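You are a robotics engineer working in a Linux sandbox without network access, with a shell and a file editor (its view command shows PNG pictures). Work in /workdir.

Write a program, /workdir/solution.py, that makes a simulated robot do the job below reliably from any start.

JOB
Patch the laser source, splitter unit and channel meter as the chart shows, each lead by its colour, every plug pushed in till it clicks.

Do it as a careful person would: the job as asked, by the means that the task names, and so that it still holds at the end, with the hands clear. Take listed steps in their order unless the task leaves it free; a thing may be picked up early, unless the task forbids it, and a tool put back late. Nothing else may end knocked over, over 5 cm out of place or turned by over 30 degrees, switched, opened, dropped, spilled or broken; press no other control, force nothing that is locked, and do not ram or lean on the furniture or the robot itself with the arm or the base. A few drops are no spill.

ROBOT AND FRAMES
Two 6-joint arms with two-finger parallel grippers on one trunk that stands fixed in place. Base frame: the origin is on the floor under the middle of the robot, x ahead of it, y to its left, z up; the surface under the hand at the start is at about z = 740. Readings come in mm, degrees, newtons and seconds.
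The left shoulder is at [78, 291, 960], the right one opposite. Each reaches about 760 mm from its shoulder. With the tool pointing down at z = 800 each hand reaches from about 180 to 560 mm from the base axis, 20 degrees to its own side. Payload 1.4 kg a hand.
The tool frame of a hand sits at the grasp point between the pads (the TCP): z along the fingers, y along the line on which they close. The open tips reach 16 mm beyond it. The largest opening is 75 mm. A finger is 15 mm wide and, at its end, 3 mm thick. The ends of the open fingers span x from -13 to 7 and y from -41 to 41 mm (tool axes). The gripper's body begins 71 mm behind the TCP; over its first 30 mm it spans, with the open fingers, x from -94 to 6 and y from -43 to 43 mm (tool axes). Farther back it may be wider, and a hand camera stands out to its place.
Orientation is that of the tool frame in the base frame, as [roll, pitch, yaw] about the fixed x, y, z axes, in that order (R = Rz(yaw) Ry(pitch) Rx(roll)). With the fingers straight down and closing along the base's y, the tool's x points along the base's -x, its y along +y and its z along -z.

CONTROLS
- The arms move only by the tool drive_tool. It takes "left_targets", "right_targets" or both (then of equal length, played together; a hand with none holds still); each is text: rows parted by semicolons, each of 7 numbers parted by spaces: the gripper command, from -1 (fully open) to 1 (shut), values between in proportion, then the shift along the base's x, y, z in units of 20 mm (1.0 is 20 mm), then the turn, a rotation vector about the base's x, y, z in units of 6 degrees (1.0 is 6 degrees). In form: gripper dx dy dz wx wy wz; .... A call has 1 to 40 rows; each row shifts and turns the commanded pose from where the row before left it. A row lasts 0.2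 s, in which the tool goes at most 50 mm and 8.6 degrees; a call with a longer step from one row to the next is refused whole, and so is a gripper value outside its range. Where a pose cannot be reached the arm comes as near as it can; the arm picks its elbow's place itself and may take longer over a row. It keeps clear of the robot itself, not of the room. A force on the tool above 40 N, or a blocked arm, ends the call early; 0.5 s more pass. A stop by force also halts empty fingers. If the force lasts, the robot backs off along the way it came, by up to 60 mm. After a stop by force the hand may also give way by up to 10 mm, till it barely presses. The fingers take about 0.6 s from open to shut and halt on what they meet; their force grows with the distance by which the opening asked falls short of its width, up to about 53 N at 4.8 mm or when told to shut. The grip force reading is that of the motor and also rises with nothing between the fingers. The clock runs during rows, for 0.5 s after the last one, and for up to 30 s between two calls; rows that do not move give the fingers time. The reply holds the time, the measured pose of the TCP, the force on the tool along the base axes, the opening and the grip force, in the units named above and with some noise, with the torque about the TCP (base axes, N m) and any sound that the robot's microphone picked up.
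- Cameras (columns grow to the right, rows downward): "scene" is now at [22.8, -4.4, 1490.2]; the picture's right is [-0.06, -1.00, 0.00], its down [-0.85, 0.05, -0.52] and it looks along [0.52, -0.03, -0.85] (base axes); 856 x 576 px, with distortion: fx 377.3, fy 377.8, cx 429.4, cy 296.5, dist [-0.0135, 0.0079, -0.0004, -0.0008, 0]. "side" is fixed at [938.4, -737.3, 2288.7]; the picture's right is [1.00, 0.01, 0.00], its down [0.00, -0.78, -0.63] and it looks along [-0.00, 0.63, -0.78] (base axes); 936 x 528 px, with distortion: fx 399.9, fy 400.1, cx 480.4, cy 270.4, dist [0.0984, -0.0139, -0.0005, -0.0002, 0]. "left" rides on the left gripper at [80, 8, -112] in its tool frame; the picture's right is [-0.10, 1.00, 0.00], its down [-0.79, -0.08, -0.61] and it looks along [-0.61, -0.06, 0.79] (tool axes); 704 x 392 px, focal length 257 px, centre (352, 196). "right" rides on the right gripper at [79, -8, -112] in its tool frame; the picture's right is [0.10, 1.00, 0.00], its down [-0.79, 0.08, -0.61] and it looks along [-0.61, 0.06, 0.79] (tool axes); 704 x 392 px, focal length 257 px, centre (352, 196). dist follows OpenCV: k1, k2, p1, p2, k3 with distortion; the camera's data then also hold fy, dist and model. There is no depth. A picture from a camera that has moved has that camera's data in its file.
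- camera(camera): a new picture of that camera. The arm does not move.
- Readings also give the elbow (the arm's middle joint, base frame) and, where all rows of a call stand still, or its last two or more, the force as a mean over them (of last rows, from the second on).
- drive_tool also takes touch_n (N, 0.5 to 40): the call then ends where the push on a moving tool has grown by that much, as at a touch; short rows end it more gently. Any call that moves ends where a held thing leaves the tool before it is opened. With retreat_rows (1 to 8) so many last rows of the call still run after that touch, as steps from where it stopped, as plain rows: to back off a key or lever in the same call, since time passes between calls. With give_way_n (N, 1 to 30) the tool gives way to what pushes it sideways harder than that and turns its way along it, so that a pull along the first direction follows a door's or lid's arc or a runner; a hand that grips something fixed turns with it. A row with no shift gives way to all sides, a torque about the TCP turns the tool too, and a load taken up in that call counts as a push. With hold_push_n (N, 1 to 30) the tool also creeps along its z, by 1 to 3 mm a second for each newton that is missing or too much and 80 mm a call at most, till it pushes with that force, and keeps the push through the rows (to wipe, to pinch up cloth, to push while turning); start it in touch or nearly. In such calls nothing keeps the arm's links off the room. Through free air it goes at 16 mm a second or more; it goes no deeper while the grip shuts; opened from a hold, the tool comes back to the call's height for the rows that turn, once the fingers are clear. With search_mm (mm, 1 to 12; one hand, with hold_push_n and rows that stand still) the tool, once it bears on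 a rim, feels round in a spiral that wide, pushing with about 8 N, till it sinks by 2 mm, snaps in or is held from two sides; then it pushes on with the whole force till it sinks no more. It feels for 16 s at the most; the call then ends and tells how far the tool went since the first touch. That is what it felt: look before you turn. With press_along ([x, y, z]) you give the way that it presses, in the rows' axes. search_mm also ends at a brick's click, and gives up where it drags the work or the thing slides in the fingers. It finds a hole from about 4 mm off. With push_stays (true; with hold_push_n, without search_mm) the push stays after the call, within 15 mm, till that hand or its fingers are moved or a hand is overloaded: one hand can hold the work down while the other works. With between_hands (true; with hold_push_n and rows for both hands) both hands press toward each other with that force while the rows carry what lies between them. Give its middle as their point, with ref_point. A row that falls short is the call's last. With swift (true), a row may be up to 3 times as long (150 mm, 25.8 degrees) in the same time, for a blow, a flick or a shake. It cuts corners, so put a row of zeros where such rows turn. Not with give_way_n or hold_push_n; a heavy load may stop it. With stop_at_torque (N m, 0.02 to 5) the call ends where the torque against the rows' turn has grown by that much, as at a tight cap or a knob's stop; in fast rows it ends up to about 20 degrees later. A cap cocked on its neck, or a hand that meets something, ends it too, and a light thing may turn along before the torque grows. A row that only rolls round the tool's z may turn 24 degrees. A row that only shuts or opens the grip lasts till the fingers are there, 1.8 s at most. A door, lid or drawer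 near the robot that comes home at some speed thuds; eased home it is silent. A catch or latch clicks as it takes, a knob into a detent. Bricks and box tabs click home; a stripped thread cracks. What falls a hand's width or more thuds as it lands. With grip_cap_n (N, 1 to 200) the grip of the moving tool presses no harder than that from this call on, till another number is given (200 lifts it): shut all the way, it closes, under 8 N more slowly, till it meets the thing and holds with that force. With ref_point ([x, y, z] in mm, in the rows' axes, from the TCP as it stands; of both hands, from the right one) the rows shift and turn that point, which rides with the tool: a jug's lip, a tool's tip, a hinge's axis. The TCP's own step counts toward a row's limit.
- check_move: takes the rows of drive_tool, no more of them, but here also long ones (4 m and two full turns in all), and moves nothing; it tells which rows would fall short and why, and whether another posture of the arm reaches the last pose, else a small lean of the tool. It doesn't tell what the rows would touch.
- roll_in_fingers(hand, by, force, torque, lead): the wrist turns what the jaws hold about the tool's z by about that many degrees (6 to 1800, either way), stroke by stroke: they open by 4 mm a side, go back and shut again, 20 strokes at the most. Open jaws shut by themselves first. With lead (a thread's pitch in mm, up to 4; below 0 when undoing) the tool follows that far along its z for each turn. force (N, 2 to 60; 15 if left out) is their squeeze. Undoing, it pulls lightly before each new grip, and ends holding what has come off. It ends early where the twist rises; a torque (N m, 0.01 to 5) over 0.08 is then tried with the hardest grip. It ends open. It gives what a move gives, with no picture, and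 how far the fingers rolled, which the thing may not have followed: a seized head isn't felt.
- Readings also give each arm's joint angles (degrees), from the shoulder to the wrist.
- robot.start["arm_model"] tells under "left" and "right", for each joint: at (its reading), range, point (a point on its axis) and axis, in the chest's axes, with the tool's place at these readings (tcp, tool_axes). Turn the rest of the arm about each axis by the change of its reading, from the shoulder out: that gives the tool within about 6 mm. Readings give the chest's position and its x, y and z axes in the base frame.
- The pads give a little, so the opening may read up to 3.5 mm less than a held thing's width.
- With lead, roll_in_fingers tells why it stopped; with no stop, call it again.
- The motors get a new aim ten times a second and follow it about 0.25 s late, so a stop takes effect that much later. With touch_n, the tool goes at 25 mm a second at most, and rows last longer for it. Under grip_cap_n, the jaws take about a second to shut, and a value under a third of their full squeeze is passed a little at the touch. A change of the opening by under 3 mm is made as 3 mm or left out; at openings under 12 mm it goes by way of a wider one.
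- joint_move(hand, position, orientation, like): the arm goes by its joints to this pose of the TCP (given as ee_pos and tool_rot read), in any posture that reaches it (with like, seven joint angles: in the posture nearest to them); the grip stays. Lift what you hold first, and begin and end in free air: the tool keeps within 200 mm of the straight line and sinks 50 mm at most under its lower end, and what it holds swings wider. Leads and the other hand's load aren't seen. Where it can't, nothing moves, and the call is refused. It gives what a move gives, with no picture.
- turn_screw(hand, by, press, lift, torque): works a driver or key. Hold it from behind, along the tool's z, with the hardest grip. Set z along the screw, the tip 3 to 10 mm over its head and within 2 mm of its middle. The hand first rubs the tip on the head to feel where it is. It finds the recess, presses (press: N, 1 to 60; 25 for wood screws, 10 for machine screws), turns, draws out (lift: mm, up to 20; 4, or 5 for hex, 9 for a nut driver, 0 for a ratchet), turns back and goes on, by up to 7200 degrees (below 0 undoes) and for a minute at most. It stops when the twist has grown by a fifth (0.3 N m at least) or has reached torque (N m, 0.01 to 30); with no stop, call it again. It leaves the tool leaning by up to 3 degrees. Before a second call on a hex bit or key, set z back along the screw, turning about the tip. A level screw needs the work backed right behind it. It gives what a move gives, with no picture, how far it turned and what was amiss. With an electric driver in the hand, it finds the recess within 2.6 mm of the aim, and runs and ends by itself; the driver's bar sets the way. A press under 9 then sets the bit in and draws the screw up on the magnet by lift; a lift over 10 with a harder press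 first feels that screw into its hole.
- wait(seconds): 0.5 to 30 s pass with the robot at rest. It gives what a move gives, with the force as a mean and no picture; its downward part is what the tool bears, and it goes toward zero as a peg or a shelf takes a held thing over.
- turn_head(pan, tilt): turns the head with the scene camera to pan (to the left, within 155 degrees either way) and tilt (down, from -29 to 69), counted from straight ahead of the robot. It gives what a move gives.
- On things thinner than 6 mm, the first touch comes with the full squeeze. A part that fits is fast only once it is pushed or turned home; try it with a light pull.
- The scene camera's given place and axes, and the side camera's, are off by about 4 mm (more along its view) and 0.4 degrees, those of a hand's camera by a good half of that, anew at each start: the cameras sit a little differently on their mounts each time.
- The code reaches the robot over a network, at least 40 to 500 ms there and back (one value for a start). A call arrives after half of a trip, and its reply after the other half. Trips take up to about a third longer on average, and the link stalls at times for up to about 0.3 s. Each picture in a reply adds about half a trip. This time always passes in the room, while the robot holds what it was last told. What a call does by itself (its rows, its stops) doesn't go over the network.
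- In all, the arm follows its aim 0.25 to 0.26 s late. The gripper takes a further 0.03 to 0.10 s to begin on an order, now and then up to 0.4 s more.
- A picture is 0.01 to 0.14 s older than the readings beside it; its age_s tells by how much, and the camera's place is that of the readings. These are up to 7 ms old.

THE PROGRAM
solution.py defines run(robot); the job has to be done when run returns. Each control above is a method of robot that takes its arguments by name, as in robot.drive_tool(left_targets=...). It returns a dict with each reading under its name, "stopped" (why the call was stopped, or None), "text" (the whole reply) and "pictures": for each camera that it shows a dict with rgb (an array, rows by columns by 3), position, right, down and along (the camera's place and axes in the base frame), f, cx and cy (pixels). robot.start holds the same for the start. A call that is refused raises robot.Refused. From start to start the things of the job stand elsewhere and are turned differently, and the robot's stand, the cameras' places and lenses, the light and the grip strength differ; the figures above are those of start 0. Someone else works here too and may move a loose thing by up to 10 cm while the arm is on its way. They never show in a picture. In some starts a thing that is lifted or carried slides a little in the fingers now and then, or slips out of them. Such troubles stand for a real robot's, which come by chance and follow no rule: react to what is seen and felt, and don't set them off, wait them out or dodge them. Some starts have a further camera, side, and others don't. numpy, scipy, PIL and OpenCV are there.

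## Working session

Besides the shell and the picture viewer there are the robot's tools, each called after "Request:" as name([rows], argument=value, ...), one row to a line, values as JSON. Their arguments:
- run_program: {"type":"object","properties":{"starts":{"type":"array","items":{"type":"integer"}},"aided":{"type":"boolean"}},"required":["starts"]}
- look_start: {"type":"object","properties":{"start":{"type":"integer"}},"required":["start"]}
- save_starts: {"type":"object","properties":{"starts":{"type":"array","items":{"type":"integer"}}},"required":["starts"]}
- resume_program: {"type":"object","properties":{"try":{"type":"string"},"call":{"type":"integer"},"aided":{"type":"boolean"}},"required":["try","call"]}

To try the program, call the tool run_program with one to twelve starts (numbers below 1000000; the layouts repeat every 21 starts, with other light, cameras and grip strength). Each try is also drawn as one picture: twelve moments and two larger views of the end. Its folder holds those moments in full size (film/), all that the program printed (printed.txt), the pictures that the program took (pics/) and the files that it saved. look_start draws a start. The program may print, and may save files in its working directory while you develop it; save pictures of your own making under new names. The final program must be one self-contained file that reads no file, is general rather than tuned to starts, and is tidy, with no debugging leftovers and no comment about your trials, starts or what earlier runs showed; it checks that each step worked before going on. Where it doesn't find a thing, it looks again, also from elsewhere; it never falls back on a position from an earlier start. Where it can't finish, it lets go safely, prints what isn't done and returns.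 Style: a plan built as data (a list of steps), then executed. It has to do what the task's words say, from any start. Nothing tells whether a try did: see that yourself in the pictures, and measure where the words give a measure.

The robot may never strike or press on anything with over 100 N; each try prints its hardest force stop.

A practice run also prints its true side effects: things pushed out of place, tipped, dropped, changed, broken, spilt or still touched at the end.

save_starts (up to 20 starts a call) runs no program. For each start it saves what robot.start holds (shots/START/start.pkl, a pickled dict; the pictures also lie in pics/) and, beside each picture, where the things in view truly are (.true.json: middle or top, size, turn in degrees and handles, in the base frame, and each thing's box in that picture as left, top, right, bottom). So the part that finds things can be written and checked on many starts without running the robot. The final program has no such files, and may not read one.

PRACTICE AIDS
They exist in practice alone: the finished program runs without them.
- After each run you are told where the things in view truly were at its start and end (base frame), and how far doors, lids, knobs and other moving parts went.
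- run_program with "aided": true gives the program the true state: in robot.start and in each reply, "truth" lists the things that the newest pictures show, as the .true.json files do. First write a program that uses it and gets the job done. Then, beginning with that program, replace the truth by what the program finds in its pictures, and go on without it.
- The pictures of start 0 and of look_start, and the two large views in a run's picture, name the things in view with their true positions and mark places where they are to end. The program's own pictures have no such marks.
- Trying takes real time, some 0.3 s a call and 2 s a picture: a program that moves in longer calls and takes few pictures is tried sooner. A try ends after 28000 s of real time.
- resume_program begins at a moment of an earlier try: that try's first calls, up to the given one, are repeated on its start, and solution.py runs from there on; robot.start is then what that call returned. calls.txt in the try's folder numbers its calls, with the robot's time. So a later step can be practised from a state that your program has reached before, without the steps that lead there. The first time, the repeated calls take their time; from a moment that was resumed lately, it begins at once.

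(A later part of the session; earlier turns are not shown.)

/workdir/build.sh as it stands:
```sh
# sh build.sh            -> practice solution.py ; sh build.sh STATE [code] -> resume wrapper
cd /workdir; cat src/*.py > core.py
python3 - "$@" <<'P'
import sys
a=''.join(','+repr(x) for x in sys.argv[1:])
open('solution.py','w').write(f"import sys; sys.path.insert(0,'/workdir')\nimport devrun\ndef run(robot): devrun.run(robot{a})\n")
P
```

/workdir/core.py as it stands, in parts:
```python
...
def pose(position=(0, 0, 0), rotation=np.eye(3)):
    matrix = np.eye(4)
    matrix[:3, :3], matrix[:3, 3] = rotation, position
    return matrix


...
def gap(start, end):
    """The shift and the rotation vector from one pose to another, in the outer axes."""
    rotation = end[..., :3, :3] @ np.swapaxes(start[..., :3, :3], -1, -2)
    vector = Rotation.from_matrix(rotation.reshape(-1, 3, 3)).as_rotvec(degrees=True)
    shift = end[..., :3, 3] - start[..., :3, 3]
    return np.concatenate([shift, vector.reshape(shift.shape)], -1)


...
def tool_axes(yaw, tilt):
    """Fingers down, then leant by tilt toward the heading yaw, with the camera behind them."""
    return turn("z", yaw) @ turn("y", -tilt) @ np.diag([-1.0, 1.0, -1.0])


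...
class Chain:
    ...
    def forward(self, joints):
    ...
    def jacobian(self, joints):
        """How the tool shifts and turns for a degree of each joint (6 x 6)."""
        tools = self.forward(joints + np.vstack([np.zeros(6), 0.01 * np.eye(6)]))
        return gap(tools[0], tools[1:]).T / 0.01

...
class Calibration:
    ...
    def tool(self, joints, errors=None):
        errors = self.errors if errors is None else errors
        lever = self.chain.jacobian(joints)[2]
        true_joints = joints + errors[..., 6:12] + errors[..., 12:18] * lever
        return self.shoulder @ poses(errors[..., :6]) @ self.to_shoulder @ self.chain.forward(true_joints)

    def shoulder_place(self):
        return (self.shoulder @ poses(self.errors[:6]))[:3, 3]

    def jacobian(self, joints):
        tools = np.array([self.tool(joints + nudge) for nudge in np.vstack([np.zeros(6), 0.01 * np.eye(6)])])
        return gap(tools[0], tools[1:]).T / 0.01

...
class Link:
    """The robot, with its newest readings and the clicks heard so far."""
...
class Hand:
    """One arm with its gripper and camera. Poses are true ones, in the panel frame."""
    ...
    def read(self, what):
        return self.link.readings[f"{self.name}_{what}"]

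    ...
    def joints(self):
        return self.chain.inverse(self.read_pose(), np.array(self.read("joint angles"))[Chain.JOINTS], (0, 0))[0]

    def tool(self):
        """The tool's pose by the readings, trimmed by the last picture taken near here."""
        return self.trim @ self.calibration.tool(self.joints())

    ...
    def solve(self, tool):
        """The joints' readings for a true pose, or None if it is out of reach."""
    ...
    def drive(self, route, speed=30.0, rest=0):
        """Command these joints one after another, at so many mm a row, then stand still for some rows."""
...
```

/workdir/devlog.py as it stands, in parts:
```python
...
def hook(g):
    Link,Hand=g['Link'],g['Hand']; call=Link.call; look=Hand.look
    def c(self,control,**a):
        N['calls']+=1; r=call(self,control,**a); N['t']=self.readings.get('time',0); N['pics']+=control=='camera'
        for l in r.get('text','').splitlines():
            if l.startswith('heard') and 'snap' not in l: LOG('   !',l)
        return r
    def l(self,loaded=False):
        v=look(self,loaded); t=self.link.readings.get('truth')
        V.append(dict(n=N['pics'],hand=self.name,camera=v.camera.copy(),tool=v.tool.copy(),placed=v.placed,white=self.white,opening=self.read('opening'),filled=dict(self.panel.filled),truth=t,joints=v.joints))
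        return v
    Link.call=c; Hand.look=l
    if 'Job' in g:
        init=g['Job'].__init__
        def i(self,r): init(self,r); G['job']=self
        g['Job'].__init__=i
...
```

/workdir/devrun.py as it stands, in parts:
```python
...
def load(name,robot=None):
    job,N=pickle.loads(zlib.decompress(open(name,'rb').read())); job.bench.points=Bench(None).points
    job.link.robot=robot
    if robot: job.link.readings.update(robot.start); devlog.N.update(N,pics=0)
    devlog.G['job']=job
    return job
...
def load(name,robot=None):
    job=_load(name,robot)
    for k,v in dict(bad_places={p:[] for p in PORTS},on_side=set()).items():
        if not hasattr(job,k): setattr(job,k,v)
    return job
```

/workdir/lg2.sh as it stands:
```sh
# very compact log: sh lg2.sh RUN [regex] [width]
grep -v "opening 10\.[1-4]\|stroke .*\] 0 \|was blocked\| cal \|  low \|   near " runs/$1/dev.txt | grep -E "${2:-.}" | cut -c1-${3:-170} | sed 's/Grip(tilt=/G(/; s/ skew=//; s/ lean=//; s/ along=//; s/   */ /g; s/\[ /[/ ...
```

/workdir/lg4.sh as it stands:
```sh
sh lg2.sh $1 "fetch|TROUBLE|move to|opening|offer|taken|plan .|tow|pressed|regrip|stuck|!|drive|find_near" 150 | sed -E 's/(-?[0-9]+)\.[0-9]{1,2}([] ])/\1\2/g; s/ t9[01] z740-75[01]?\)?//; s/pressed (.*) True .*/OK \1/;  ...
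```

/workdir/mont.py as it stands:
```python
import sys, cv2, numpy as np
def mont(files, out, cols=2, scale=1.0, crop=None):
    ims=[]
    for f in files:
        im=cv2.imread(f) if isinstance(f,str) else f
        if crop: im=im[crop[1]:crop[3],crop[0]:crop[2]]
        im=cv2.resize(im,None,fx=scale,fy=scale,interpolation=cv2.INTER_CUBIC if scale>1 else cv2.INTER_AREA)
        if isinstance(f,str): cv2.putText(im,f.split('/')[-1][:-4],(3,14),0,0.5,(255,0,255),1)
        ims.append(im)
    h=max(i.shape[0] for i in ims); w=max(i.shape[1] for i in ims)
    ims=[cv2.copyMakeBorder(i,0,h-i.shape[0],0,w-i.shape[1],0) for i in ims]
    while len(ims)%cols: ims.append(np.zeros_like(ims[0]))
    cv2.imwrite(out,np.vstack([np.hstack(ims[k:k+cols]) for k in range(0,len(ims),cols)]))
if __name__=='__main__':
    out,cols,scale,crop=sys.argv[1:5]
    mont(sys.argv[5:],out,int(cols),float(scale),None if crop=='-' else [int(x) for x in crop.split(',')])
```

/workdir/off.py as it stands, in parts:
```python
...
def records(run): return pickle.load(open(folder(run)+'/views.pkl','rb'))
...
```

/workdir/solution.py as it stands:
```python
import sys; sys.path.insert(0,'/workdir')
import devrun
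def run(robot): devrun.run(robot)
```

```bash
cd /workdir; sh lg4.sh 045_start11 | cut -c1-150
```

```text
45 p21 plan 2(5,141)
47 p22 fetch orange 2 [5 143 4] 92 T(510 191 745 y91
51 p23 fetch orange A [17 -368 5] -88 right G(20,0,0,-22.5) 0 T(522 -266 745 y-89 t91 z739-751)
61 p25 TROUBLE 2 the right hand has no room to tow the orange lead
61 p25 move to [-53 -366. 4] -89 0.0
72 p26 fetch orange 2 [-52 -367 5] -90 right G(35,0,0,-22.5) 0 T(451 -264 745 y-90
72 p26 plan 2(5,144) IN(-149,-208) 1(-112,180) 3(5,310) OUT(-193,300) D(-91,-191) A(-52,-368) C(-205,-300) 4(-223,93) B(-114,-406)
76 p27 fetch orange 2 [5 137 4] 91 T(511 186 745 y91
80 p28 fetch orange A [-53 -365 5] -90 right G(35,0,0,-22.5) 0 T(451 -264 745 y-90
89 p30 TROUBLE 2 the right hand has no room to tow the orange lead
89 p30 move to [-77 -364 4] -69 0.0
100 p31 fetch orange 2 [-77 -367 5] -73 right G(35,0,0,-22.5) 0 T(420 -265 745 y-72
182 p55 OK 2
188 p56 fetch yellow IN [-149 -207 4] -85 left G(35,0,0,-22.5) 5 T(353 -106 745 y-85
222 p64 OK IN
226 p65 fetch blue 1 [-112 179 4] 87 left G(30,0,0,-22.5) 0 T(392 227 745 y87
261 p73 OK 1
266 p74 fetch green 3 [5 309 4] 79 left G(30,0,0,-22.5) 0 T(505 359 745 y79
300 p83 OK 3
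305 p84 fetch yellow OUT [-191 290 4] 94 left G(35,0,0,-22.5) 0 T(316 339 745 y94
337 p92 OK OUT
343 p93 fetch green D [-89 -181 4] -100 left G(35,0,0,-22.5) 2 T(421 -80 745 y-101
347 p94 fetch green D [-91 -182 4] -101 left G(35,0,0,-22.5) 0 T(421 -80 745 y-101
357 p96 move to [-63 -222 4] -55 0.0
369 p97 fetch green D [-55 -219 4] -67 right G(35,0,0,-22.5) 0 T(440 -119 746 y-40
386 p100 opening 8.9
386 p100 TROUBLE D the green plug lies on its narrow side
391 p101 fetch green D [-53 -219 4] -66 right G(35,0,0,-22.5) 0 T(441 -119 746 y-96
408 p104 opening 8.9
408 p104 move to [-181 -165 4] -46 0.0
420 p105 fetch green D [-183 -163 4] -56 left G(3,0,0,-9.0) 3 T(306 -64 746 y33 t89 z740-752)
424 p106 fetch green D [-185 -162 4] -57 left G(3,0,0,-9.0) 1 T(306 -64 746 y33 t89 z740-752)
434 p108 opening 8.7
436 p108 offer -70 -149 45
440 p110 offered 0 [-2 2 1 -1 -0 -1] 2.7
451 p112 taken [-1 -2 -0 -0 0 -0]
480 p119 OK D
486 p120 find_near [] 0 19.25
491 p122 find_near [] 0 0.69
491 p122 fetch orange A [13 107 4] 45 T(499 163 746 y-45
491 p122 TROUBLE3 patch no hand can take the orange plug where it lies
493 p123 fetch blue C [-202 -298 4] -122 left G(35,0,0,-22.5) 0 T(320 -200 745 y-122
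502 p125 move to [-159 -323 4] -76 0.0
514 p126 fetch blue C [-158 -321 4] -77 right G(35,0,0,-22.5) 0 T(342 -220 745 y-78
547 p134 OK C
551 p135 fetch red 4 [-226. 94. 4] 102 right G(35,0,0,-22.5) 0 T(287 144 745 y102
609 p152 OK 4
614 p153 fetch red B [-115 -393 4] -78 right G(35,0,0,-22.5) 0 T(385 -292 745 y-78
689 p175 OK B
701 p178 plan A(14,107)
705 p179 fetch orange A [13 107 4] 45 T(499 163 746 y-452)
705 p179 TROUBLE3 clear no hand can take the orange plug where it lies
705 p179 plan A(13,107)
707 p180 find_near [] 0 0.41
707 p180 fetch orange A [13 107. 4] 45 T(499 163 746 y-452)
707 p180 TROUBLE3 patch no hand can take the orange plug where it lies
715 p183 plan A(12,106)
719 p184 fetch orange A [13 106 4] 44 T(499 163 746 y-452)
719 p184 TROUBLE3 clear no hand can take the orange plug where it lies
719 p184 plan A(14,107)
721 p185 find_near [] 0 0.45
721 p185 fetch orange A [13 107 4] 45 T(499 163 746 y-452)
721 p185 TROUBLE3 patch no hand can take the orange plug where it lies
729 p188 plan A(12,106)
733 p189 find_near [] 0 1.66
733 p189 fetch orange A [13 106 4] 44 T(499 163 746 y-452)
733 p189 TROUBLE3 clear no hand can take the orange plug where it lies
733 p189 plan A(14,107)
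735 p190 find_near [] 0 0.43
735 p190 fetch orange A [13 107 4] 45 T(499 163 746 y-452)
735 p190 TROUBLE3 patch no hand can take the orange plug where it lies
```

```bash
cd /workdir && sh lg4.sh 045_start7 | cut -c1-140 | head -120
```

```text
45 p21 plan 2(7,112) D(-25,-192)
47 p22 fetch orange 2 [5 113 4] 86 T(511 161 745 y86
51 p23 fetch orange A [-25 -397 4] -93 right G(35,12,0,-22.5) 1 T(481 -295 745 y-94
61 p25 tow 26 [-195 -346 150.] [5 113 4] -> [-16 27 5] 67.53
62 p25 move to [-74 -477 4] -93 0.0
72 p26 fetch orange 2 [-29 27 5] 77 right G(35,0,0,-22.5) 0 T(471 78 745 y77 t89 z740-751)
74 p27 fetch green D [-24 -191 4] -81 right G(3,180,-10,-22.5) 3 T(476 -91 745 y-81
86 p29 opening 10.5
86 p29 move to [-65 -181 4] -60 10.0
98 p30 fetch green D [-62 -194 4] -75 right G(35,0,0,-22.5) 7 T(436 -94 745 y-75
101 p31 plan D(-62,-194) C(-106,-179) 2(-33,18) 3(-108,179) IN(-163,-226) OUT(-43,267) 1(-177,206) B(-226,-289) 4(-220,221) A(-74,-440)
103 p32 fetch green D [-62 -194 4] -75 right G(30,0,0,-22.5) 8 T(436 -94 745 y-75
165 p49 OK D
169 p50 fetch blue C [-104 -181 4] -80 right G(35,12,0,-22.5) 20 T(396 -79 745 y-80 t91 z739-751)
266 p80 OK C
270 p81 find_near [] 0 0.0
275 p83 fetch orange 2 [-101 -61 5] 101 right G(30,0,0,-22.5) 6 T(410 -14 745 y100
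380 p113 OK 2
381 p113 drive ["row 1 (row 1: the arm can't take that pose from this posture; short by 0 mm and 3 degrees)"]
381 p113 TROUBLE 2 the right arm stopped: right hand out of reach, approached as far as the arm can
385 p114 find_near [47] 0 0.0
385 p114 fetch green 3 [-78 2 4] -158 T(453 84 745 y22 t95 z738-753)
385 p114 TROUBLE3 patch no hand can take the green plug where it lies
389 p115 fetch yellow IN [-166 -227 4] -108 left G(35,0,0,-22.5) 0 T(350 -125 745 y-107
427 p125 OK IN
431 p126 fetch yellow OUT [-58 259 4] 80 left G(35,0,0,-22.5) 0 T(443 305 746 y-112)
441 p128 opening 9.0
441 p128 TROUBLE OUT the yellow plug lies on its narrow side
446 p129 fetch yellow OUT [-58 257 4] 79 left G(35,0,0,-22.5) 0 T(442 305 746 y-11 t92 z739-752)
456 p131 opening 9.0
456 p131 move to [-158 -58 4] 33 0.0
469 p132 find_near [] 0 8.0
476 p135 find_near [] 0 4.26
476 p135 fetch yellow OUT [-181 -44 5] 61 right G(3,0,0,-9.0) 0 T(310 5 748 y-107 t100 z736-760)
486 p137 opening 13.5
486 p137 TROUBLE OUT the grip on the yellow plug is 13 mm wide
491 p138 fetch yellow OUT [-183 -42 5] 64 right G(35,-12,0,-22.5) 1 T(309 5 748 y-105 t100 z736-76
506 p141 opening 9.1
506 p141 move to [-142 -25 4] 51 0.0
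518 p142 fetch yellow OUT [-174 -24 5] 83 right G(3,0,0,-9.0) 0 T(328 21 748 y-85 t99 z736-760)
540 p146 TROUBLE OUT the fingers do not come down beside the yellow plug
543 p147 fetch yellow OUT [-176 -23 5] 84 right G(35,-12,0,-22.5) 1 T(327 21 748 y-84 t100 z736-76
552 p149 opening 9.2
552 p149 move to [-173 16 4] 52 0.0
564 p150 find_near [] 0 5.95
564 p150 fetch yellow OUT [-180 15 5] 59 right G(3,0,0,-9.0) 0 T(311 65 748 y-108 t99 z736-760)
572 p152 opening 13.1
572 p152 TROUBLE OUT the grip on the yellow plug is 13 mm wide
577 p153 fetch yellow OUT [-179 15 5] 59 right G(35,-12,0,-22.5) 1 T(311 65 748 y-109 t99 z736-76
586 p155 opening 9.2
586 p155 move to [-141 -54 4] 46 0.0
598 p156 fetch blue 1 [-191 183 4] 102 right G(40,0,0,-22.5) 0 T(322 234 745 y102
636 p166 stuck [-0 1 3]
641 p166 pressed 1 False [8 -0. -1] T(476 104 770 y1 t84 z762-778)
649 p168 fetch red B [-227 -291 4] -91 left G(40,0,0,-22.5) 0 T(280 -188 745 y-91
689 p178 pressed B False [7 1 0] T(485 -109 783 y0 t89 z777-788)
706 p182 regrip [-1 0 0 0 -0 -0]
709 p182 OK B
713 p183 fetch red 4 [-225 202 4] 96 right G(35,0,0,-22.5) 0 T(287 255 745 y96
745 p191 OK 4
749 p192 fetch orange A [-79 -397 5] -84 right G(35,0,0,-22.5) 0 T(422 -296 745 y-83
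782 p200 OK A
799 p205 plan 1(-2,28) 3(-72,-10)
802 p206 fetch blue 1 [-1 29 4] -8 left G(20,0,0,-41.0) 2 T(479 109 748 y-9 t81 z739-758)
811 p208 opening 5.5
811 p208 move to [-56 125 4] -8 0.0
823 p209 fetch blue 1 [-55 137 5] 10 left G(35,0,0,-22.5) 0 T(423 207 746 y92)
825 p210 find_near [] 0 1.97
825 p210 fetch green 3 [-72 -10 4] -158 left G(20,160,0,-22.5) 16 T(456 74 746 y-30
835 p212 opening 9.1
836 p212 move to [-186 28 4] 136 -0.0
852 p213 fetch green 3 [-198 34 4] 142 right G(3,0,0,-9.0) 0 T(330 92 752 y34 t75 z739-766)
852 p213 plan 1(-58,138) OUT(-138,-54) 3(-198,35)
856 p214 fetch blue 1 [-55 138 5] 17 left G(35,0,0,-22.5) 0 T(424 205 746 y162)
866 p216 opening 10.5
917 p231 stuck [-4 11 -1]
922 p231 pressed 1 False [4 23 -7] T(484 134 773 y1 t93 z766-780)
928 p233 fetch yellow OUT [-138 -60 5] 68 left G(20,180,0,-41.0) 2 T(360 -7 749 y67 t81 z739-758)
938 p235 opening 5.0
939 p235 move to [-147 -159 4] 22 -0.0
953 p236 fetch yellow OUT [-163 -162 5] -18 right G(3,0,0,-9.0) 2 T(317 -80 748 y-15 t93 z739-757)
962 p238 opening 13.6
962 p238 TROUBLE OUT the grip on the yellow plug is 13 mm wide
967 p239 fetch yellow OUT [-162 -164 5] -19 right G(35,-12,0,-22.5) 5 T(316 -81 748 y-17 t92 z739-7
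977 p241 opening 13.5
977 p241 TROUBLE OUT the grip on the yellow plug is 13 mm wide
982 p242 fetch yellow OUT [-162 -167 5] -24 right G(3,12,0,-9.0) 8 T(318 -81 748 y-245)
992 p244 opening 13.4
992 p244 TROUBLE OUT the grip on the yellow plug is 13 mm wide
997 p245 fetch yellow OUT [-162 -166 5] -13 right G(5,0,0,-41.0) 8 T(316 -85 748 y-11 t92 z739-756)
1005 p247 opening 5.3
1005 p247 move to [-146 -197 4] -12 0.0
1017 p248 fetch yellow OUT [-153 -203 5] -33 right G(3,0,0,-9.0) 0 T(329 -113 748 y-335)
1027 p250 opening 13.6
1027 p250 TROUBLE OUT the grip on the yellow plug is 13 mm wide
1032 p251 fetch yellow OUT [-154 -205 5] -34 right G(35,-12,0,-22.5) 1 T(328 -115 748 y-34 t90 z740-
1042 p253 opening 13.7
1042 p253 TROUBLE OUT the grip on the yellow plug is 13 mm wide
1047 p254 fetch yellow OUT [-159 -210 5] -44 right G(20,180,0,-41.0) 2 T(329 -115 747 y-43 t90 z740-
1056 p256 opening 5.4
1056 p256 move to [-170 -248 4] -43 -0.0
1068 p257 fetch green 3 [-195 30 4] 128 right G(3,0,0,-9.0) 0 T(329 85 747 y38 t84 z739-756)
1078 p259 opening 8.9
1080 p259 offer -70 -149 45
1084 p261 offered 0 [-2 0 -0 0 0 5] -2.68
1096 p261 opening 10.6
1098 p263 taken [-1 1 -0 0 -0 0]
1124 p269 OK 3
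1139 p274 plan 1(-15,48)
1142 p275 fetch blue 1 [-13 48 4] 8 left G(20,0,0,-41.0) 2 T(466 120 750 y7 t76 z739-762)
1151 p277 opening 5.4
1151 p277 move to [-86 116 4] 6 0.0
1164 p278 fetch blue 1 [-84 117 5] 14 left G(35,0,0,-22.5) 0 T(395 186 747 y134)
1164 p278 plan 1(-85,118) OUT(-173,-242)
1177 p282 regrip [-0 0 0 0 -0 0.]
1181 p282 pressed 2 False [9 2 0] T(488 75 782 y-1 t89 z777-788)
1195 p286 regrip [-0 1 -0 0 -0 -0]
1199 p286 pressed 2 False [11 -2 0] T(488 75 783 y0 t88 z777-789)
1205 p287 fetch blue 1 [-84 117 5] 14 left G(35,0,0,-22.5) 0 T(395 186 747 y133)
1245 p297 OK 1
```

```bash
cd /workdir && awk -F'[][ ]+' '($2>=596 && $2<=712) || ($2>=856 && $2<=925)' runs/045_start7/dev.txt | cut -c1-150 | sed 's/   */ /g'; grep "depth 2" runs/045_start7/dev.txt | cut -c1-120
```

```text
[ 598 p156 818] fetch blue 1 [-191.87 183.19 4.49] 102 right Grip(tilt=40, skew=0, lean=0, along=-22.5) 0.4 T(322 234 745 y102 t90 z740-750)
[ 601 p157 822] low 1.0 [-192.02 186.45 4.18]
[ 607 p158 828] touch share 1.0 miss [ 1.21 0.67 -0.24] [-192.11 186.37 3.8 ] False T(322 234 745 y102 t90 z740-750)
[ 608 p158 830] opening 10.2
[ 610 p159 832] hold 0.94 [-0.08 -0.09 1.65] 10.2 T(320 232 767 y102 t89 z762-772)
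[ 618 p160 844] hold 0.82 [-0.16 0.23 0.63] 10.2 T(452 102 765 y1 t87 z758-772)
[ 627 p164 852] near [0. 0.3] [-3.35 -0.64 -0.74]
[ 634 p166 860] enter [0. 0.] [-0.57 2.36 4.66] [-0.55 2.36 4.65] T(477 115 787 y0 t91 z782-792)
[ 636 p166 863] stuck [-0.6 1.58 3.47]
[ 637 p166 866] stroke 12 [ 1.42 2.71 -3.93] 0 T(477 116 780 y2 t87 z774-787)
[ 638 p166 869] stroke 17 [ 1.77 3.37 -4.79] 0 T(477 116 779 y2 t87 z772-786)
[ 639 p166 874] stroke 22 [ 1.4 3.1 -6.55] 0 T(477 116 778 y2 t87 z771-784)
[ 640 p166 879] stroke 27 [ 1.27 3.7 -7.58] 0 T(477 117 776 y2 t87 z769-783)
[ 641 p166 882] stroke 32 [ 8.11 -0. -1.8 ] 0 T(476 104 770 y1 t84 z762-778)
[ 641 p166 882] pressed 1 False [ 8.11 -0. -1.8 ] T(476 104 770 y1 t84 z762-778)
[ 647 p167 900] depth 1 0.31 [-0.63 -1. 0.03] True T(479 108 748 y-8 t81 z739-757)
[ 649 p168 906] fetch red B [-227.94 -291.52 4.88] -91 left Grip(tilt=40, skew=0, lean=0, along=-22.5) 0.4 T(280 -188 745 y-91 t90 z740-750)
[ 652 p169 910] low 0.99 [-226.17 -290.48 5.1 ]
[ 656 p170 914] touch share 1.0 miss [0.12 2.18 0.81] [-228.16 -290.63 5.72] False T(280 -188 745 y-91 t90 z740-750)
[ 657 p170 916] opening 10.2
[ 659 p171 918] hold 0.93 [-0.23 -0.18 1.14] 10.2 T(280 -185 768 y-90 t89 z762-773)
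[ 667 p172 930] hold 0.83 [ 0.03 0.23 -0.48] 10.2 T(467 -109 781 y0 t90 z776-786)
[ 676 p176 936] near [0. 0.3] [-4.04 -0.11 -0.05]
[ 683 p178 944] enter [0. 0.] [ 1.2 -0.1 -0.2] [ 3.45 -0.05 -0.17] T(482 -109 782 y0 t91 z776-787)
[ 685 p178 949] stroke 12 [6.02 0.79 0.05] 0 T(484 -109 782 y0 t91 z776-787)
[ 686 p178 952] stroke 17 [6.48 0.74 0.02] 0 T(484 -109 781 y0 t91 z776-787)
[ 687 p178 957] stroke 22 [6.7 0.38 0.05] 0 T(485 -109 781 y0 t91 z776-787)
[ 688 p178 962] stroke 27 [7.13 0.35 0.58] 0 T(485 -109 781 y0 t91 z776-787)
[ 689 p178 966] stroke 32 [7.51 1.19 0.12] 0 T(485 -109 783 y0 t89 z777-788)
[ 689 p178 966] pressed B False [7.51 1.19 0.12] T(485 -109 783 y0 t89 z777-788)
[ 695 p179 979] depth B 0.98 [5.46 0.01 0.64] True T(485 -109 782 y0 t89 z777-788)
[ 706 p182 990] regrip [-1.14 0.96 0.15 0.02 -0.19 -0.07]
[ 707 p182 992] opening 10.4
[ 708 p182 995] stroke 24 [ 8.72 -0.93 -0.02] 1 T(488 -109 782 y0 t91 z776-787)
[ 709 p182 1000] stroke 28 [ 8.99 -0.57 -0.15] 1 T(488 -109 782 y0 t90 z777-787)
[ 709 p182 1000] pressed B True [ 8.99 -0.57 -0.15] T(488 -109 782 y0 t90 z777-787)
[ 856 p214 1240] fetch blue 1 [-55.82 138.2 5.13] 17 left Grip(tilt=35, skew=0, lean=0, along=-22.5) 0.1 T(424 205 746 y16 t90 z740-752)
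[ 859 p215 1244] low 0.87 [-57.6 137.87 6.32]
[ 865 p216 1251] touch share 0.98 miss [ 0.55 -0.54 -0.15] [-58.15 137.32 6.31] True T(424 205 746 y16 t90 z740-752)
[ 866 p216 1253] opening 10.5
[ 868 p217 1254] hold 0.89 [-0.25 -1.21 1.79] 10.4 T(421 205 769 y17 t89 z763-774)
[ 876 p218 1264] hold 0.86 [-0.13 0.12 1.07] 10.2 T(480 118 792 y1 t93 z785-798)
[ 885 p222 1272] near [0. 0.3] [-3.53 1.5 7.93]
[ 892 p224 1280] enter [0. 0.] [ 5.29 -1.98 9.92] [ 6.75 -3.92 10.05] T(488 109 791 y-1 t95 z784-799)
[ 899 p225 1290] hold 0.77 [ 0.04 1.95 -2.77] 10.2 T(450 121 766 y0 t90 z761-771)
[ 908 p229 1298] near [ 0.79 -1.5 ] [-3.79 2.02 -5.17]
[ 915 p231 1306] enter [0. 0.] [-3.91 1.9 -2.86] [-3.91 1.87 -2.91] T(477 115 777 y0 t94 z770-784)
[ 917 p231 1310] stuck [-4.26 11.37 -1.35]
[ 918 p231 1313] stroke 12 [ 7.84 13.97 0.71] 0 T(488 125 780 y1 t95 z772-788)
[ 919 p231 1317] stroke 17 [ 8.05 13.91 0.84] 0 T(488 125 780 y0 t95 z772-788)
[ 920 p231 1322] stroke 22 [11.21 14.42 -0.74] 0 T(491 126 778 y1 t96 z769-786)
[ 921 p231 1325] stroke 27 [ 1.33 20.28 -7.44] 0 T(481 131 773 y0 t93 z766-780)
[ 922 p231 1328] stroke 32 [ 4.05 23.19 -7.33] 0 T(484 134 773 y1 t93 z766-780)
[ 922 p231 1328] pressed 1 False [ 4.05 23.19 -7.33] T(484 134 773 y1 t93 z766-780)
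[ 790 p202  1126]   depth 2 1.0 [ 8.06 -0.13  0.62] True T(488 74 783 y1 t89 z777-788)
[1130 p271  1612]   depth 2 0.98 [ 5.86 -0.03  1.1 ] True T(487 75 782 y0 t90 z777-787)
[1166 p279  1668]   depth 2 1.0 [ 6.74 -0.08  0.58] True T(487 75 782 y0 t90 z777-787)
[1185 p283  1700]   depth 2 1.0 [ 8.68 -0.07  0.64] True T(488 75 782 y-1 t90 z777-787)
[1353 p320  1960]   depth 2 1.0 [ 8.18 -0.01  0.59] True T(488 75 782 y0 t90 z777-787)
[1361 p322  1979]   depth 2 1.0 [ 8.68 -0.01  0.59] True T(488 75 782 y0 t90 z777-787)
[1379 p326  2012]   depth 2 1.0 [ 8.45 -0.07  0.67] True T(488 75 782 y0 t91 z776-787)
[1404 p331  2058]   depth 2 1.0 [8.43 0.01 0.6 ] True T(488 75 782 y0 t89 z777-788)
```

```bash
cd /workdir && python3 off.py 045_start7 156,160,166,214,218,231 3 0.9
```

```text
(no output)
```

View /workdir/v/a.png

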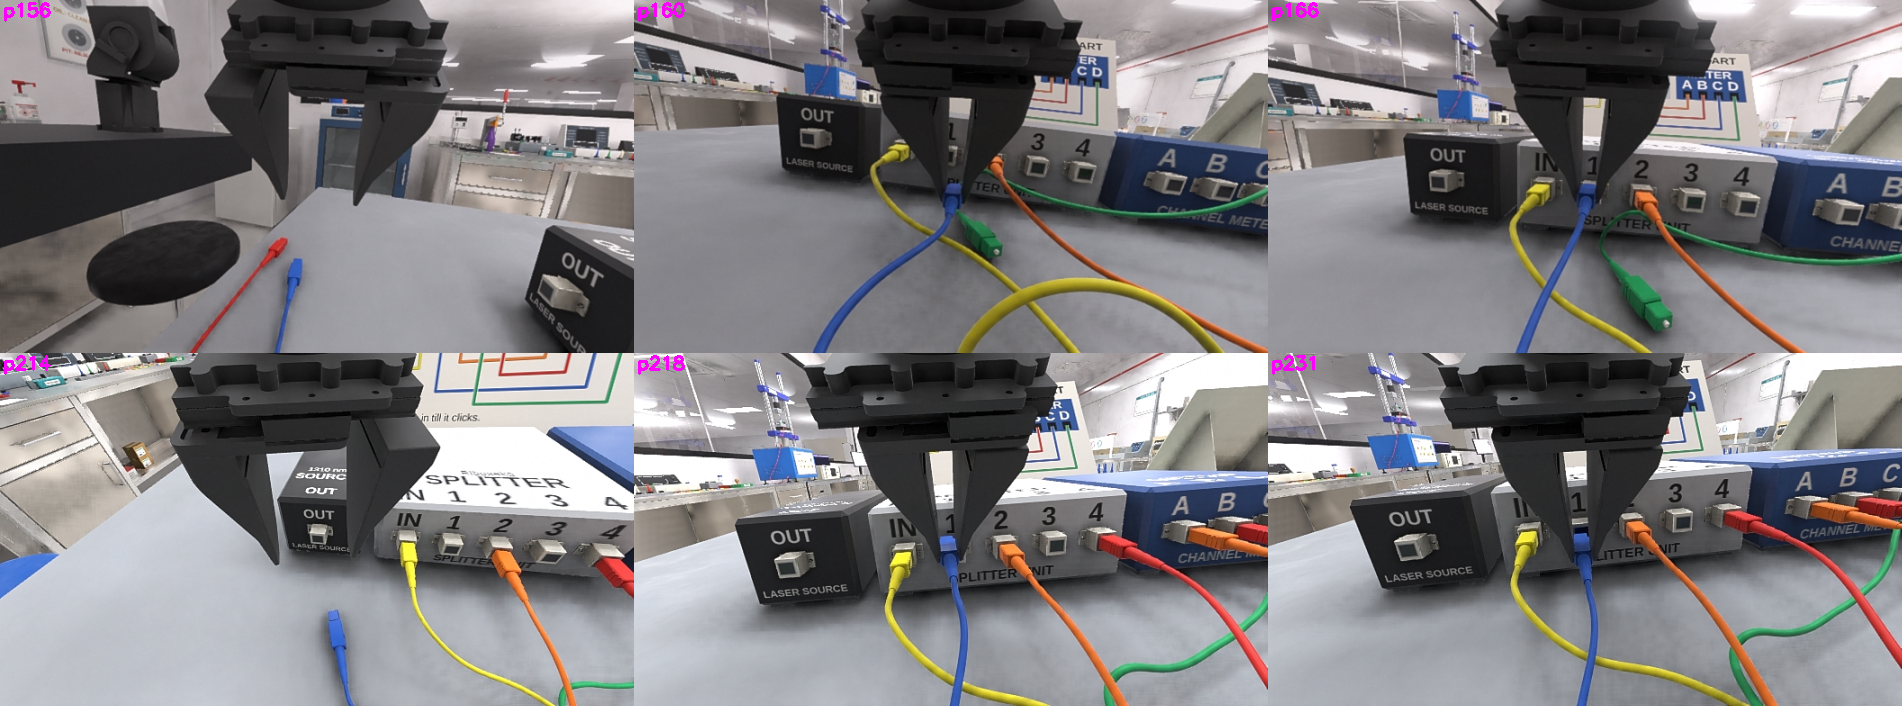

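```bash
cd /workdir && grep -E "enter|near|stuck" runs/045_start7/dev.txt | grep -v find_near | cut -c1-110 | sed 's/   */ /g'; sed -n '608,640p' runs/045_start7/calls.txt | cut -c1-200
```

```text
[ 129 p 40 194] near [0. 0.3] [-3.72 -1.01 -0.05]
[ 136 p 42 201] enter [0. 0.] [-0.42 -0.03 1.1 ] [-0.38 -0.02 1.11] T(477 -185 784 y0 t90 z779-789)
[ 152 p 47 216] near [ 0.01 -0.14] [-4.16 1.41 0.41]
[ 159 p 49 224] enter [0. 0.] [-0.17 -0.17 0.15] [ 1.67 -0.13 0.14] T(481 -185 782 y0 t90 z777-787)
[ 195 p 58 283] near [0. 0.3] [-3.36 0.45 -0.11]
[ 202 p 60 291] enter [0. 0.] [-1. 0.23 -1.04] [-0.98 0.23 -1.08] T(477 -147 784 y0 t90 z779-789)
[ 216 p 65 303] near [-0.09 0.97] [-4.6 1.11 0.31]
[ 223 p 67 311] enter [0. 0.25] [-1.05 0.25 0.24] [-1.04 0.27 0.21] T(477 -147 784 y0 t90 z779-789)
[ 236 p 72 322] near [-0.44 1.22] [-3.58 0.94 2.13]
[ 243 p 74 330] enter [-0.25 0.5 ] [-0.98 -0.4 0.59] [-0.98 -0.39 0.59] T(477 -147 785 y0 t90 z780-790
[ 255 p 78 341] near [-0.63 -0.07] [-2.65 0.08 0.52]
[ 262 p 80 348] enter [-0.5 -0.75] [ 0.67 0.08 -1.66] [ 3.6 0.09 -1.68] T(482 -147 781 y0 t91 z776-787
[ 301 p 90 411] near [0. 0.3] [-3.4 -0.64 0.01]
[ 308 p 92 418] enter [0. 0.] [-3.35 0.34 -1.03] [-3.39 0.32 -1.28] T(478 75 782 y1 t85 z775-789)
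[ 322 p 97 430] near [-0.14 0.71] [-3.68 0.21 1.68]
[ 329 p 99 438] enter [0. 0.] [-1.59 -0.41 -2.28] [-1.63 -0.43 -2.66] T(478 74 781 y0 t85 z774-788)
[ 343 p104 450] near [0.03 1.5 ] [-4.35 1.28 2. ]
[ 350 p106 458] enter [0. 0.] [-2.04 -1.48 -1.1 ] [-2.04 -1.47 -1.1 ] T(477 73 783 y0 t85 z775-790)
[ 366 p111 472] near [0.62 1.5 ] [-6.17 -1.62 -6.83]
[ 373 p113 479] enter [0. 0.] [0.95 0.09 0.27] [3.02 0.1 0.18] T(482 75 784 y0 t86 z777-791)
[ 414 p123 557] near [0. 0.3] [-3.16 -0.21 0.36]
[ 421 p125 565] enter [0. 0.] [ 0.06 0.17 -0.15] [ 2.7 0.18 -0.15] T(482 151 782 y0 t91 z776-787)
[ 627 p164 852] near [0. 0.3] [-3.35 -0.64 -0.74]
[ 634 p166 860] enter [0. 0.] [-0.57 2.36 4.66] [-0.55 2.36 4.65] T(477 115 787 y0 t91 z782-792)
[ 636 p166 863] stuck [-0.6 1.58 3.47]
[ 676 p176 936] near [0. 0.3] [-4.04 -0.11 -0.05]
[ 683 p178 944] enter [0. 0.] [ 1.2 -0.1 -0.2] [ 3.45 -0.05 -0.17] T(482 -109 782 y0 t91 z776-787)
[ 734 p189 1037] near [0. 0.3] [-4.97 0.72 0. ]
[ 741 p191 1044] enter [0. 0.] [ 0.95 -0.05 0.14] [ 3.23 -0.06 0.14] T(483 -1 782 y0 t90 z777-787)
[ 772 p198 1095] near [0. 0.3] [-4.87 -0.74 0.32]
[ 779 p200 1102] enter [0. 0.] [-0.42 -0.08 0.43] [ 2.67 -0.07 0.36] T(483 -71 782 y0 t90 z777-787)
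[ 885 p222 1272] near [0. 0.3] [-3.53 1.5 7.93]
[ 892 p224 1280] enter [0. 0.] [ 5.29 -1.98 9.92] [ 6.75 -3.92 10.05] T(488 109 791 y-1 t95 z784-799)
[ 908 p229 1298] near [ 0.79 -1.5 ] [-3.79 2.02 -5.17]
[ 915 p231 1306] enter [0. 0.] [-3.91 1.9 -2.86] [-3.91 1.87 -2.91] T(477 115 777 y0 t94 z770-784)
[ 917 p231 1310] stuck [-4.26 11.37 -1.35]
[1114 p267 1587] near [0. 0.3] [-4.56 -0.69 -0.3 ]
[1121 p269 1594] enter [0. 0.] [ 1.16 -0.38 -0.44] [ 4.37 -0.27 -0.52] T(483 37 782 y-180 t91 z776-787)
[1233 p295 1772] near [0. 0.3] [-3.43 0.2 0.08]
[1240 p297 1779] enter [0. 0.] [-0.66 0.18 0.22] [2.05 0.17 0.2 ] T(482 113 782 y0 t90 z777-787)
[1335 p316 1925] near [0. 0.3] [-4.28 -0.73 0.45]
[1342 p318 1933] enter [0. 0.] [ 2.15 0.09 -0.91] [ 5.06 -0.08 -1.11] T(482 235 781 y-180 t91 z776-787)
608 829.8 s drive_tool
609 831.5 s drive_tool
610 831.8 s camera
611 833.2 s drive_tool
612 837.8 s drive_tool
613 839.3 s drive_tool
614 840.4 s drive_tool
615 841.5 s drive_tool
616 842.6 s drive_tool
617 843.8 s drive_tool
618 844.0 s camera
619 846.3 s drive_tool
620 848.0 s drive_tool
621 848.2 s camera
622 849.5 s drive_tool
623 849.7 s camera
624 851.0 s drive_tool
625 851.3 s camera
626 852.4 s drive_tool
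627 852.6 s camera
628 853.9 s drive_tool
629 854.8 s drive_tool
630 855.7 s drive_tool
631 857.2 s drive_tool
632 857.4 s camera
633 859.7 s drive_tool
634 859.9 s camera
635 862.0 s drive_tool
636 862.9 s drive_tool
637 865.8 s drive_tool
638 869.4 s drive_tool
639 873.7 s drive_tool
640 878.9 s drive_tool
```

```bash
cd /workdir && cat > t_res.py <<'E'
import sys,devrun
from off import *
run=sys.argv[1]; job=devrun.load(f'runs/{run}/{sys.argv[2]}'); R=records(run)
for a in sys.argv[3:]:
    lo,hi=map(int,a.split('-'))
    for r in R[lo-1:hi]:
        h=job.hands[r['hand']]; c=h.calibration
        t=c.tool(r['joints']); g=gap(t,r['tool'])
        print(r['n'],r['hand'][0],int(r['placed']),np.round(r['joints'],1),r['tool'][:3,3].round(1),g.round(1),'dq',np.linalg.solve(c.jacobian(r['joints']),g).round(1))
E
ls runs/045_start7/st_6* | tr '\n' ' '; python3 t_res.py 045_start7 st_608.pkl 159-166 217-231 293-297 89-99
```

```text
runs/045_start7/st_608.pkl runs/045_start7/st_62.pkl runs/045_start7/st_643.pkl runs/045_start7/st_647.pkl runs/045_start7/st_657.pkl runs/045_start7/st_69.pkl runs/045_start7/st_691.pkl 159 r 0 [ 58.3  66.2  52.9  32.4  62.8 -37.6] [-187.9  157.1   38.6] [ 0.  0.  0. -0.  0.  0.] dq [ 0. -0. -0.  0. -0. -0.]
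160 r 1 [ 50.6  64.8  54.8  39.1 118.7  41.1] [-53.5  27.6  36.6] [ 1.1 -0.6 -0.1  0.   0.  -0.1] dq [-0.1  0.1 -0.2  0.  -0.  -0.1]
161 r 1 [ 49.6  67.2  48.5  39.6 117.9  39.9] [-35.9  38.3  45.1] [-1.2  0.4 -1.3 -0.2  0.2  0.1] dq [ 0.1  0.2 -0.3  0.3 -0.1  0.1]
162 r 1 [ 49.4  66.7  49.7  38.6 118.   40. ] [-34.6  37.2  45.6] [-0.9  0.9 -0.4 -0.1  0.   0.2] dq [ 0.1  0.1 -0.1  0.1  0.  -0.1]
163 r 1 [ 49.4  66.6  49.1  38.9 118.7  40.3] [-32.   37.2  49.5] [-0.6  0.4 -1.  -0.1  0.1  0.1] dq [ 0.1  0.2 -0.1  0.1 -0.1 -0. ]
164 r 1 [ 49.4  65.9  49.8  38.4 118.7  40.5] [-31.3  37.5  53. ] [-0.7  0.6 -0.9 -0.1  0.1  0.2] dq [ 0.1  0.2 -0.1  0.1 -0.1 -0.1]
165 r 1 [ 49.3  66.3  48.1  38.9 118.7  40.3] [-28.6  40.4  58.1] [-2.   1.  -0.4 -0.1  0.   0.2] dq [ 0.2 -0.1  0.3 -0.1  0.1 -0. ]
166 r 1 [ 49.1  66.4  48.   38.7 119.   40.3] [-28.6  40.4  58.1] [-3.9  1.4 -0.9 -0.3  0.2  0.6] dq [ 0.4 -0.3  0.7 -0.2 -0.1 -0.2]
217 l 1 [ 22.3  22.8 131.2  -4.  112.8  30.6] [-88.2 129.7  40. ] [-0.1 -0.2 -0.5 -0.1  0.1  0. ] dq [-0.   0.1 -0.1  0.  -0.1  0. ]
218 l 0 [ 29.5  31.1 112.5   0.9 108.7  21.6] [-31.7  40.3  60.8] [-0.1  0.  -0.5 -0.1  0.1 -0. ] dq [-0.   0.1 -0.   0.  -0.1  0. ]
219 l 0 [ 29.7  31.2 112.5   0.9 108.9  21.5] [-32.3  39.7  60. ] [-0.1  0.  -0.5 -0.1  0.1 -0. ] dq [-0.   0.1 -0.   0.  -0.1  0. ]
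220 l 0 [ 29.4  31.2 112.2   1.3 108.3  21.2] [-32.1  39.7  60.1] [-0.1  0.  -0.5 -0.   0.1 -0. ] dq [-0.   0.1 -0.   0.  -0.1  0. ]
221 l 0 [ 29.4  31.5 111.5   2.3 108.3  21.3] [-32.   39.6  60.1] [-0.1  0.  -0.5 -0.   0.1 -0. ] dq [-0.   0.1 -0.   0.  -0.1  0. ]
222 l 0 [ 29.4  31.6 111.3   2.5 108.1  20.9] [-31.9  39.6  59.9] [-0.1  0.  -0.5 -0.   0.1 -0. ] dq [-0.   0.1 -0.   0.  -0.1  0. ]
223 l 1 [ 29.2  33.3 108.4   3.8 106.6  20.3] [-23.   36.5  62. ] [ 1.4  3.2  2.7  0.3 -0.2  0.4] dq [-0.3 -0.4 -0.1  0.4  0.4 -0.1]
224 l 1 [ 28.8  33.4 108.3   3.1 106.7  20. ] [-21.6  34.7  62. ] [-1.   0.   2.   0.3 -0.1  0.1] dq [ 0.2 -0.4  0.1  0.4  0.3  0.1]
225 l 1 [ 29.8  32.8 113.5   4.5 106.8  21.9] [-58.4  46.   37.2] [-1.   0.2 -1.  -0.   0.2 -0. ] dq [-0.   0.1  0.1  0.1 -0.1  0. ]
226 l 1 [ 28.9  34.1 109.9   3.6 106.6  20.6] [-34.5  39.3  45.5] [-0.4 -1.2 -0.4 -0.1  0.1 -0.1] dq [ 0.1  0.1 -0.1  0.  -0.1  0. ]
227 l 1 [ 29.   34.1 110.1   2.6 106.7  20.6] [-31.9  38.4  46.3] [-0.5 -0.4 -0.7 -0.   0.2 -0. ] dq [ 0.   0.1 -0.1  0.1 -0.1  0.1]
228 l 1 [ 29.1  34.1 110.3   2.4 107.2  20.8] [-32.1  39.9  45.5] [-0.1  0.2 -0.9 -0.   0.2  0. ] dq [-0.1  0.2 -0.1  0.1 -0.1  0. ]
229 l 1 [ 29.2  34.  110.8   1.8 107.4  21. ] [-31.9  40.1  45.5] [ 0.   0.3 -1.  -0.   0.2  0. ] dq [-0.1  0.2 -0.1  0.1 -0.1  0. ]
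230 l 1 [ 28.9  33.7 110.3   2.6 107.6  20.6] [-32.   40.1  47.9] [-1.7 -1.5 -1.7 -0.1  0.4 -0.2] dq [ 0.2  0.2 -0.   0.1 -0.3  0.1]
231 l 1 [ 28.9  33.8 110.    2.6 108.   20.2] [-32.   40.1  47.8] [-3.4 -2.3 -2.1 -0.2  0.7 -0.4] dq [ 0.3  0.1  0.1  0.4 -0.4  0.2]
293 l 1 [ 29.5  32.4 111.6   1.8 107.3  20.8] [-34.8  37.2  53.7] [-0.6 -0.9 -0.3 -0.   0.1 -0.1] dq [ 0.1  0.  -0.   0.1 -0.   0.1]
294 l 1 [ 29.5  32.7 111.1   2.3 107.4  21.3] [-34.2  36.6  53.1] [-0.5 -0.8 -0.3 -0.   0.1 -0.1] dq [ 0.1  0.  -0.   0.  -0.1  0. ]
295 l 1 [ 29.5  32.6 111.2   2.2 107.5  21.1] [-33.4  38.4  53.1] [ 0.1  0.7 -0.6 -0.   0.1  0.2] dq [-0.1  0.1 -0.   0.1 -0.   0.1]
296 l 1 [ 29.2  33.1 110.3   2.5 108.   20.7] [-30.7  38.4  53.2] [-1.6 -1.6 -0.8 -0.1  0.3 -0.2] dq [ 0.2  0.   0.   0.2 -0.2  0.1]
297 l 1 [ 29.   33.4 109.9   2.1 108.4  20.4] [-28.   38.3  53.1] [-3.  -2.4 -1.4 -0.2  0.6 -0.4] dq [ 0.3  0.1 -0.   0.4 -0.4  0.1]
89 r 1 [ 44.6  64.3  49.7  46.9 109.9  39.1] [-34.5  -0.6  54. ] [-0.5  0.4  0.1  0.1 -0.2  0. ] dq [ 0.1 -0.2  0.5 -0.4  0.1  0. ]
90 r 1 [ 44.5  64.8  48.4  47.8 109.9  39. ] [-32.5  -0.6  55.3] [-0.2 -0.  -0.1  0.1 -0.2 -0. ] dq [ 0.  -0.3  0.7 -0.5  0.1  0.1]
91 r 1 [ 44.3  65.5  47.2  48.3 109.4  38.5] [-32.4   0.   54.4] [-1.9  0.7 -0.2 -0.  -0.1  0.2] dq [ 0.2 -0.4  0.9 -0.5  0.1 -0. ]
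92 r 1 [ 44.2  65.8  46.6  48.3 109.5  38.3] [-32.4  -0.1  54.2] [-4.2  0.6 -0.3 -0.2  0.1  0.5] dq [ 0.3 -0.8  1.6 -0.6 -0.  -0.1]
93 r 1 [ 45.5  61.6  55.   43.9 110.6  39.8] [-41.1  -1.4  54.6] [ 1.3 -1.3 -0.5  0.  -0.2 -0.2] dq [-0.2 -0.1  0.3 -0.4  0.1 -0. ]
94 r 1 [ 45.3  62.3  52.7  45.5 109.9  39.5] [-40.3   1.4  58.9] [ 0.6 -0.8  0.2  0.  -0.3 -0.2] dq [-0.  -0.3  0.6 -0.5  0.2  0.1]
95 r 1 [ 44.9  63.2  50.5  46.2 109.9  39.3] [-34.5   2.9  61. ] [-0.6  0.7  0.2  0.1 -0.2  0.1] dq [ 0.1 -0.4  0.7 -0.6  0.1  0. ]
96 r 1 [ 44.8  63.8  49.9  47.  109.8  39.3] [-35.6   1.1  57.4] [-0.4  0.5  0.2  0.1 -0.2  0.1] dq [ 0.1 -0.3  0.7 -0.6  0.1 -0. ]
97 r 1 [ 44.6  63.8  49.9  47.  109.8  39.2] [-34.6  -0.1  57.4] [-0.7  0.6  0.   0.1 -0.2  0.1] dq [ 0.1 -0.3  0.7 -0.6  0.1  0. ]
98 r 1 [ 44.3  65.5  47.4  48.2 109.6  38.7] [-32.4  -0.8  53.7] [-1.9  0.6 -0.1  0.  -0.1  0.2] dq [ 0.2 -0.6  1.2 -0.7  0.1 -0. ]
99 r 1 [ 44.2  65.3  47.7  47.6 109.7  38.7] [-32.5  -0.8  53.2] [-4.   0.6 -0.8 -0.2  0.2  0.4] dq [ 0.3 -0.6  1.4 -0.5 -0.  -0.1]
```

```bash
cd /workdir && python3 - <<'E'
s=open('devlog.py').read()
s=s.replace("    Link.call=c; Hand.look=l\n","""    drive=Hand.drive; D=[]
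    def d(self,route,speed=30.0,rest=0):
        try: return drive(self,route,speed,rest)
        finally:
            if not D: D.append(open('drv.txt','w'))
            q=self.joints(); T=self.chain.forward(np.array([self.aim,q]))
            print(N['calls'],self.name[0],speed,'q',q.round(1),'aim-q',(self.aim-q).round(2),'at',self.tool()[:3,3].round(1),'lag',(T[0,:3,3]-T[1,:3,3]).round(1),'F',self.read('ft_force'),file=D[0],flush=True)
    Link.call=c; Hand.look=l; Hand.drive=d
""")
open('devlog.py','w').write(s)
E
cat > t_tow.py <<'E'
import devrun,sys
from off import *
job=devrun.load('runs/045_start11/st_47.pkl'); devrun.core.LOG=lambda *a:None
h=job.hands['right']; print(h.calibration.shoulder_place(),job.panel_guess)
for yaw,tilt in ((-88,20),(-88,5),(-60,20),(-30,20),(0,20),(-130,5)):
    print(yaw,tilt)
    for x in range(40,-330,-40):
        print('%5d'%x,' '.join(''.join('#' if h.solve(pose((x,y,z),tool_axes(yaw,tilt))) is not None else '.' for y in range(0,-500,-50)) for z in (30,90,150)))
E
python3 t_tow.py
```

```text
[-448.96 -374.85  180.26] [510.52  73.5  741.02]
-88 20
   40 .....##### ......#### ........##
    0 .....##### ....###### ......####
  -40 .....##### .....##### .....#####
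  -80 .....##### .....##### .....#####
 -120 ......#### ......#### .....#####
 -160 ......#### ......#### ......####
 -200 ......#### ......#### ......####
 -240 .......### ......#### ......####
 -280 .......### .......### .......###
 -320 .......... .......... .......###
-88 5
   40 ....###### .....##### ..........
    0 ...####### ...####### ....######
  -40 ....###### ....###### ....######
  -80 ....###### ....###### ....######
 -120 ....###### ....###### ....######
 -160 .....##### .....##### .....#####
 -200 .....##### .....##### .....#####
 -240 ......#### ......#### .....#####
 -280 ......#### ......#### ......####
 -320 .......... .......... ......####
-60 20
   40 ....###### .....##### ......####
    0 ...####### ...####### ....######
  -40 ..######## ..######## ...#######
  -80 .######### .######### ..########
 -120 ########## .######### ..########
 -160 .######### .######### .#########
 -200 ..######## ..######## ..########
 -240 ...####### ...####### ...#######
 -280 .......... ....###### ....######
 -320 .......... .......... .....#####
-30 20
   40 ...####### ....###### .....#####
    0 ..######## ..######## ...#######
  -40 .######### .######### ..########
  -80 ########## .######### .#########
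 -120 ########## ########## ##########
 -160 ########## ########## ##########
 -200 ########## ########## ##########
 -240 .......... ########## ##########
 -280 .......... ########## ##########
 -320 .......... .......... ##########
0 20
   40 ...####### ...####### ....######
    0 ..######## ..######## ..########
  -40 .######### .######### .#########
  -80 ########## ########## .#########
 -120 ########## ########## ##########
 -160 ########## ########## ##########
 -200 ########## ########## ##########
 -240 .......... ########## ##########
 -280 .......... ########## ##########
 -320 .......... .......... ##########
-130 5
   40 .......... .......... ..........
    0 .......... .......... ..........
  -40 .......... .......... ..........
  -80 .......... .......... ..........
 -120 .......... .......... ..........
 -160 .........# .........# .........#
 -200 .........# .........# .........#
 -240 .........# .........# .........#
 -280 .......... ........## ........##
 -320 .......... .......... ........##
```

```bash
cd /workdir && sh build.sh 045_start7/st_608.pkl "job.hold.hand.drive([],rest=1); hand=job.busy; hold=job.hold
hand.rise(50, speed=12.0); hold.check(); hand.rise(CARRY_Z)
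way = [at_port('1', hold.pose, *spot) for spot in ((-70, 50), (-14, 45))]
hand.go(*[tool for tool in way if hand.solve(tool) is not None], speed=25.0)
hand.go(at_port('1', hold.pose, -14), speed=15.0); LOG(at_port('1', hold.pose, -14)[:3,3])
for k in range(3): hand.settle(at_port('1', hold.pose, -14), 1.5)
for axis in (2,1,0):
  for s in [1]*8+[-1]*16+[1]*8:
    st=np.zeros(6); st[axis]=2.5*s*(-1 if axis==0 else 1); hand.nudge(st)
"; cat solution.py | head -5
```

```text
import sys; sys.path.insert(0,'/workdir')
import devrun
def run(robot): devrun.run(robot,'045_start7/st_608.pkl',"job.hold.hand.drive([],rest=1); hand=job.busy; hold=job.hold\nhand.rise(50, speed=12.0); hold.check(); hand.rise(CARRY_Z)\nway = [at_port('1', hold.pose, *spot) for spot in ((-70, 50), (-14, 45))]\nhand.go(*[tool for tool in way if hand.solve(tool) is not None], speed=25.0)\nhand.go(at_port('1', hold.pose, -14), speed=15.0); LOG(at_port('1', hold.pose, -14)[:3,3])\nfor k in range(3): hand.settle(at_port('1', hold.pose, -14), 1.5)\nfor axis in (2,1,0):\n  for s in [1]*8+[-1]*16+[1]*8:\n    st=np.zeros(6); st[axis]=2.5*s*(-1 if axis==0 else 1); hand.nudge(st)\n")
```

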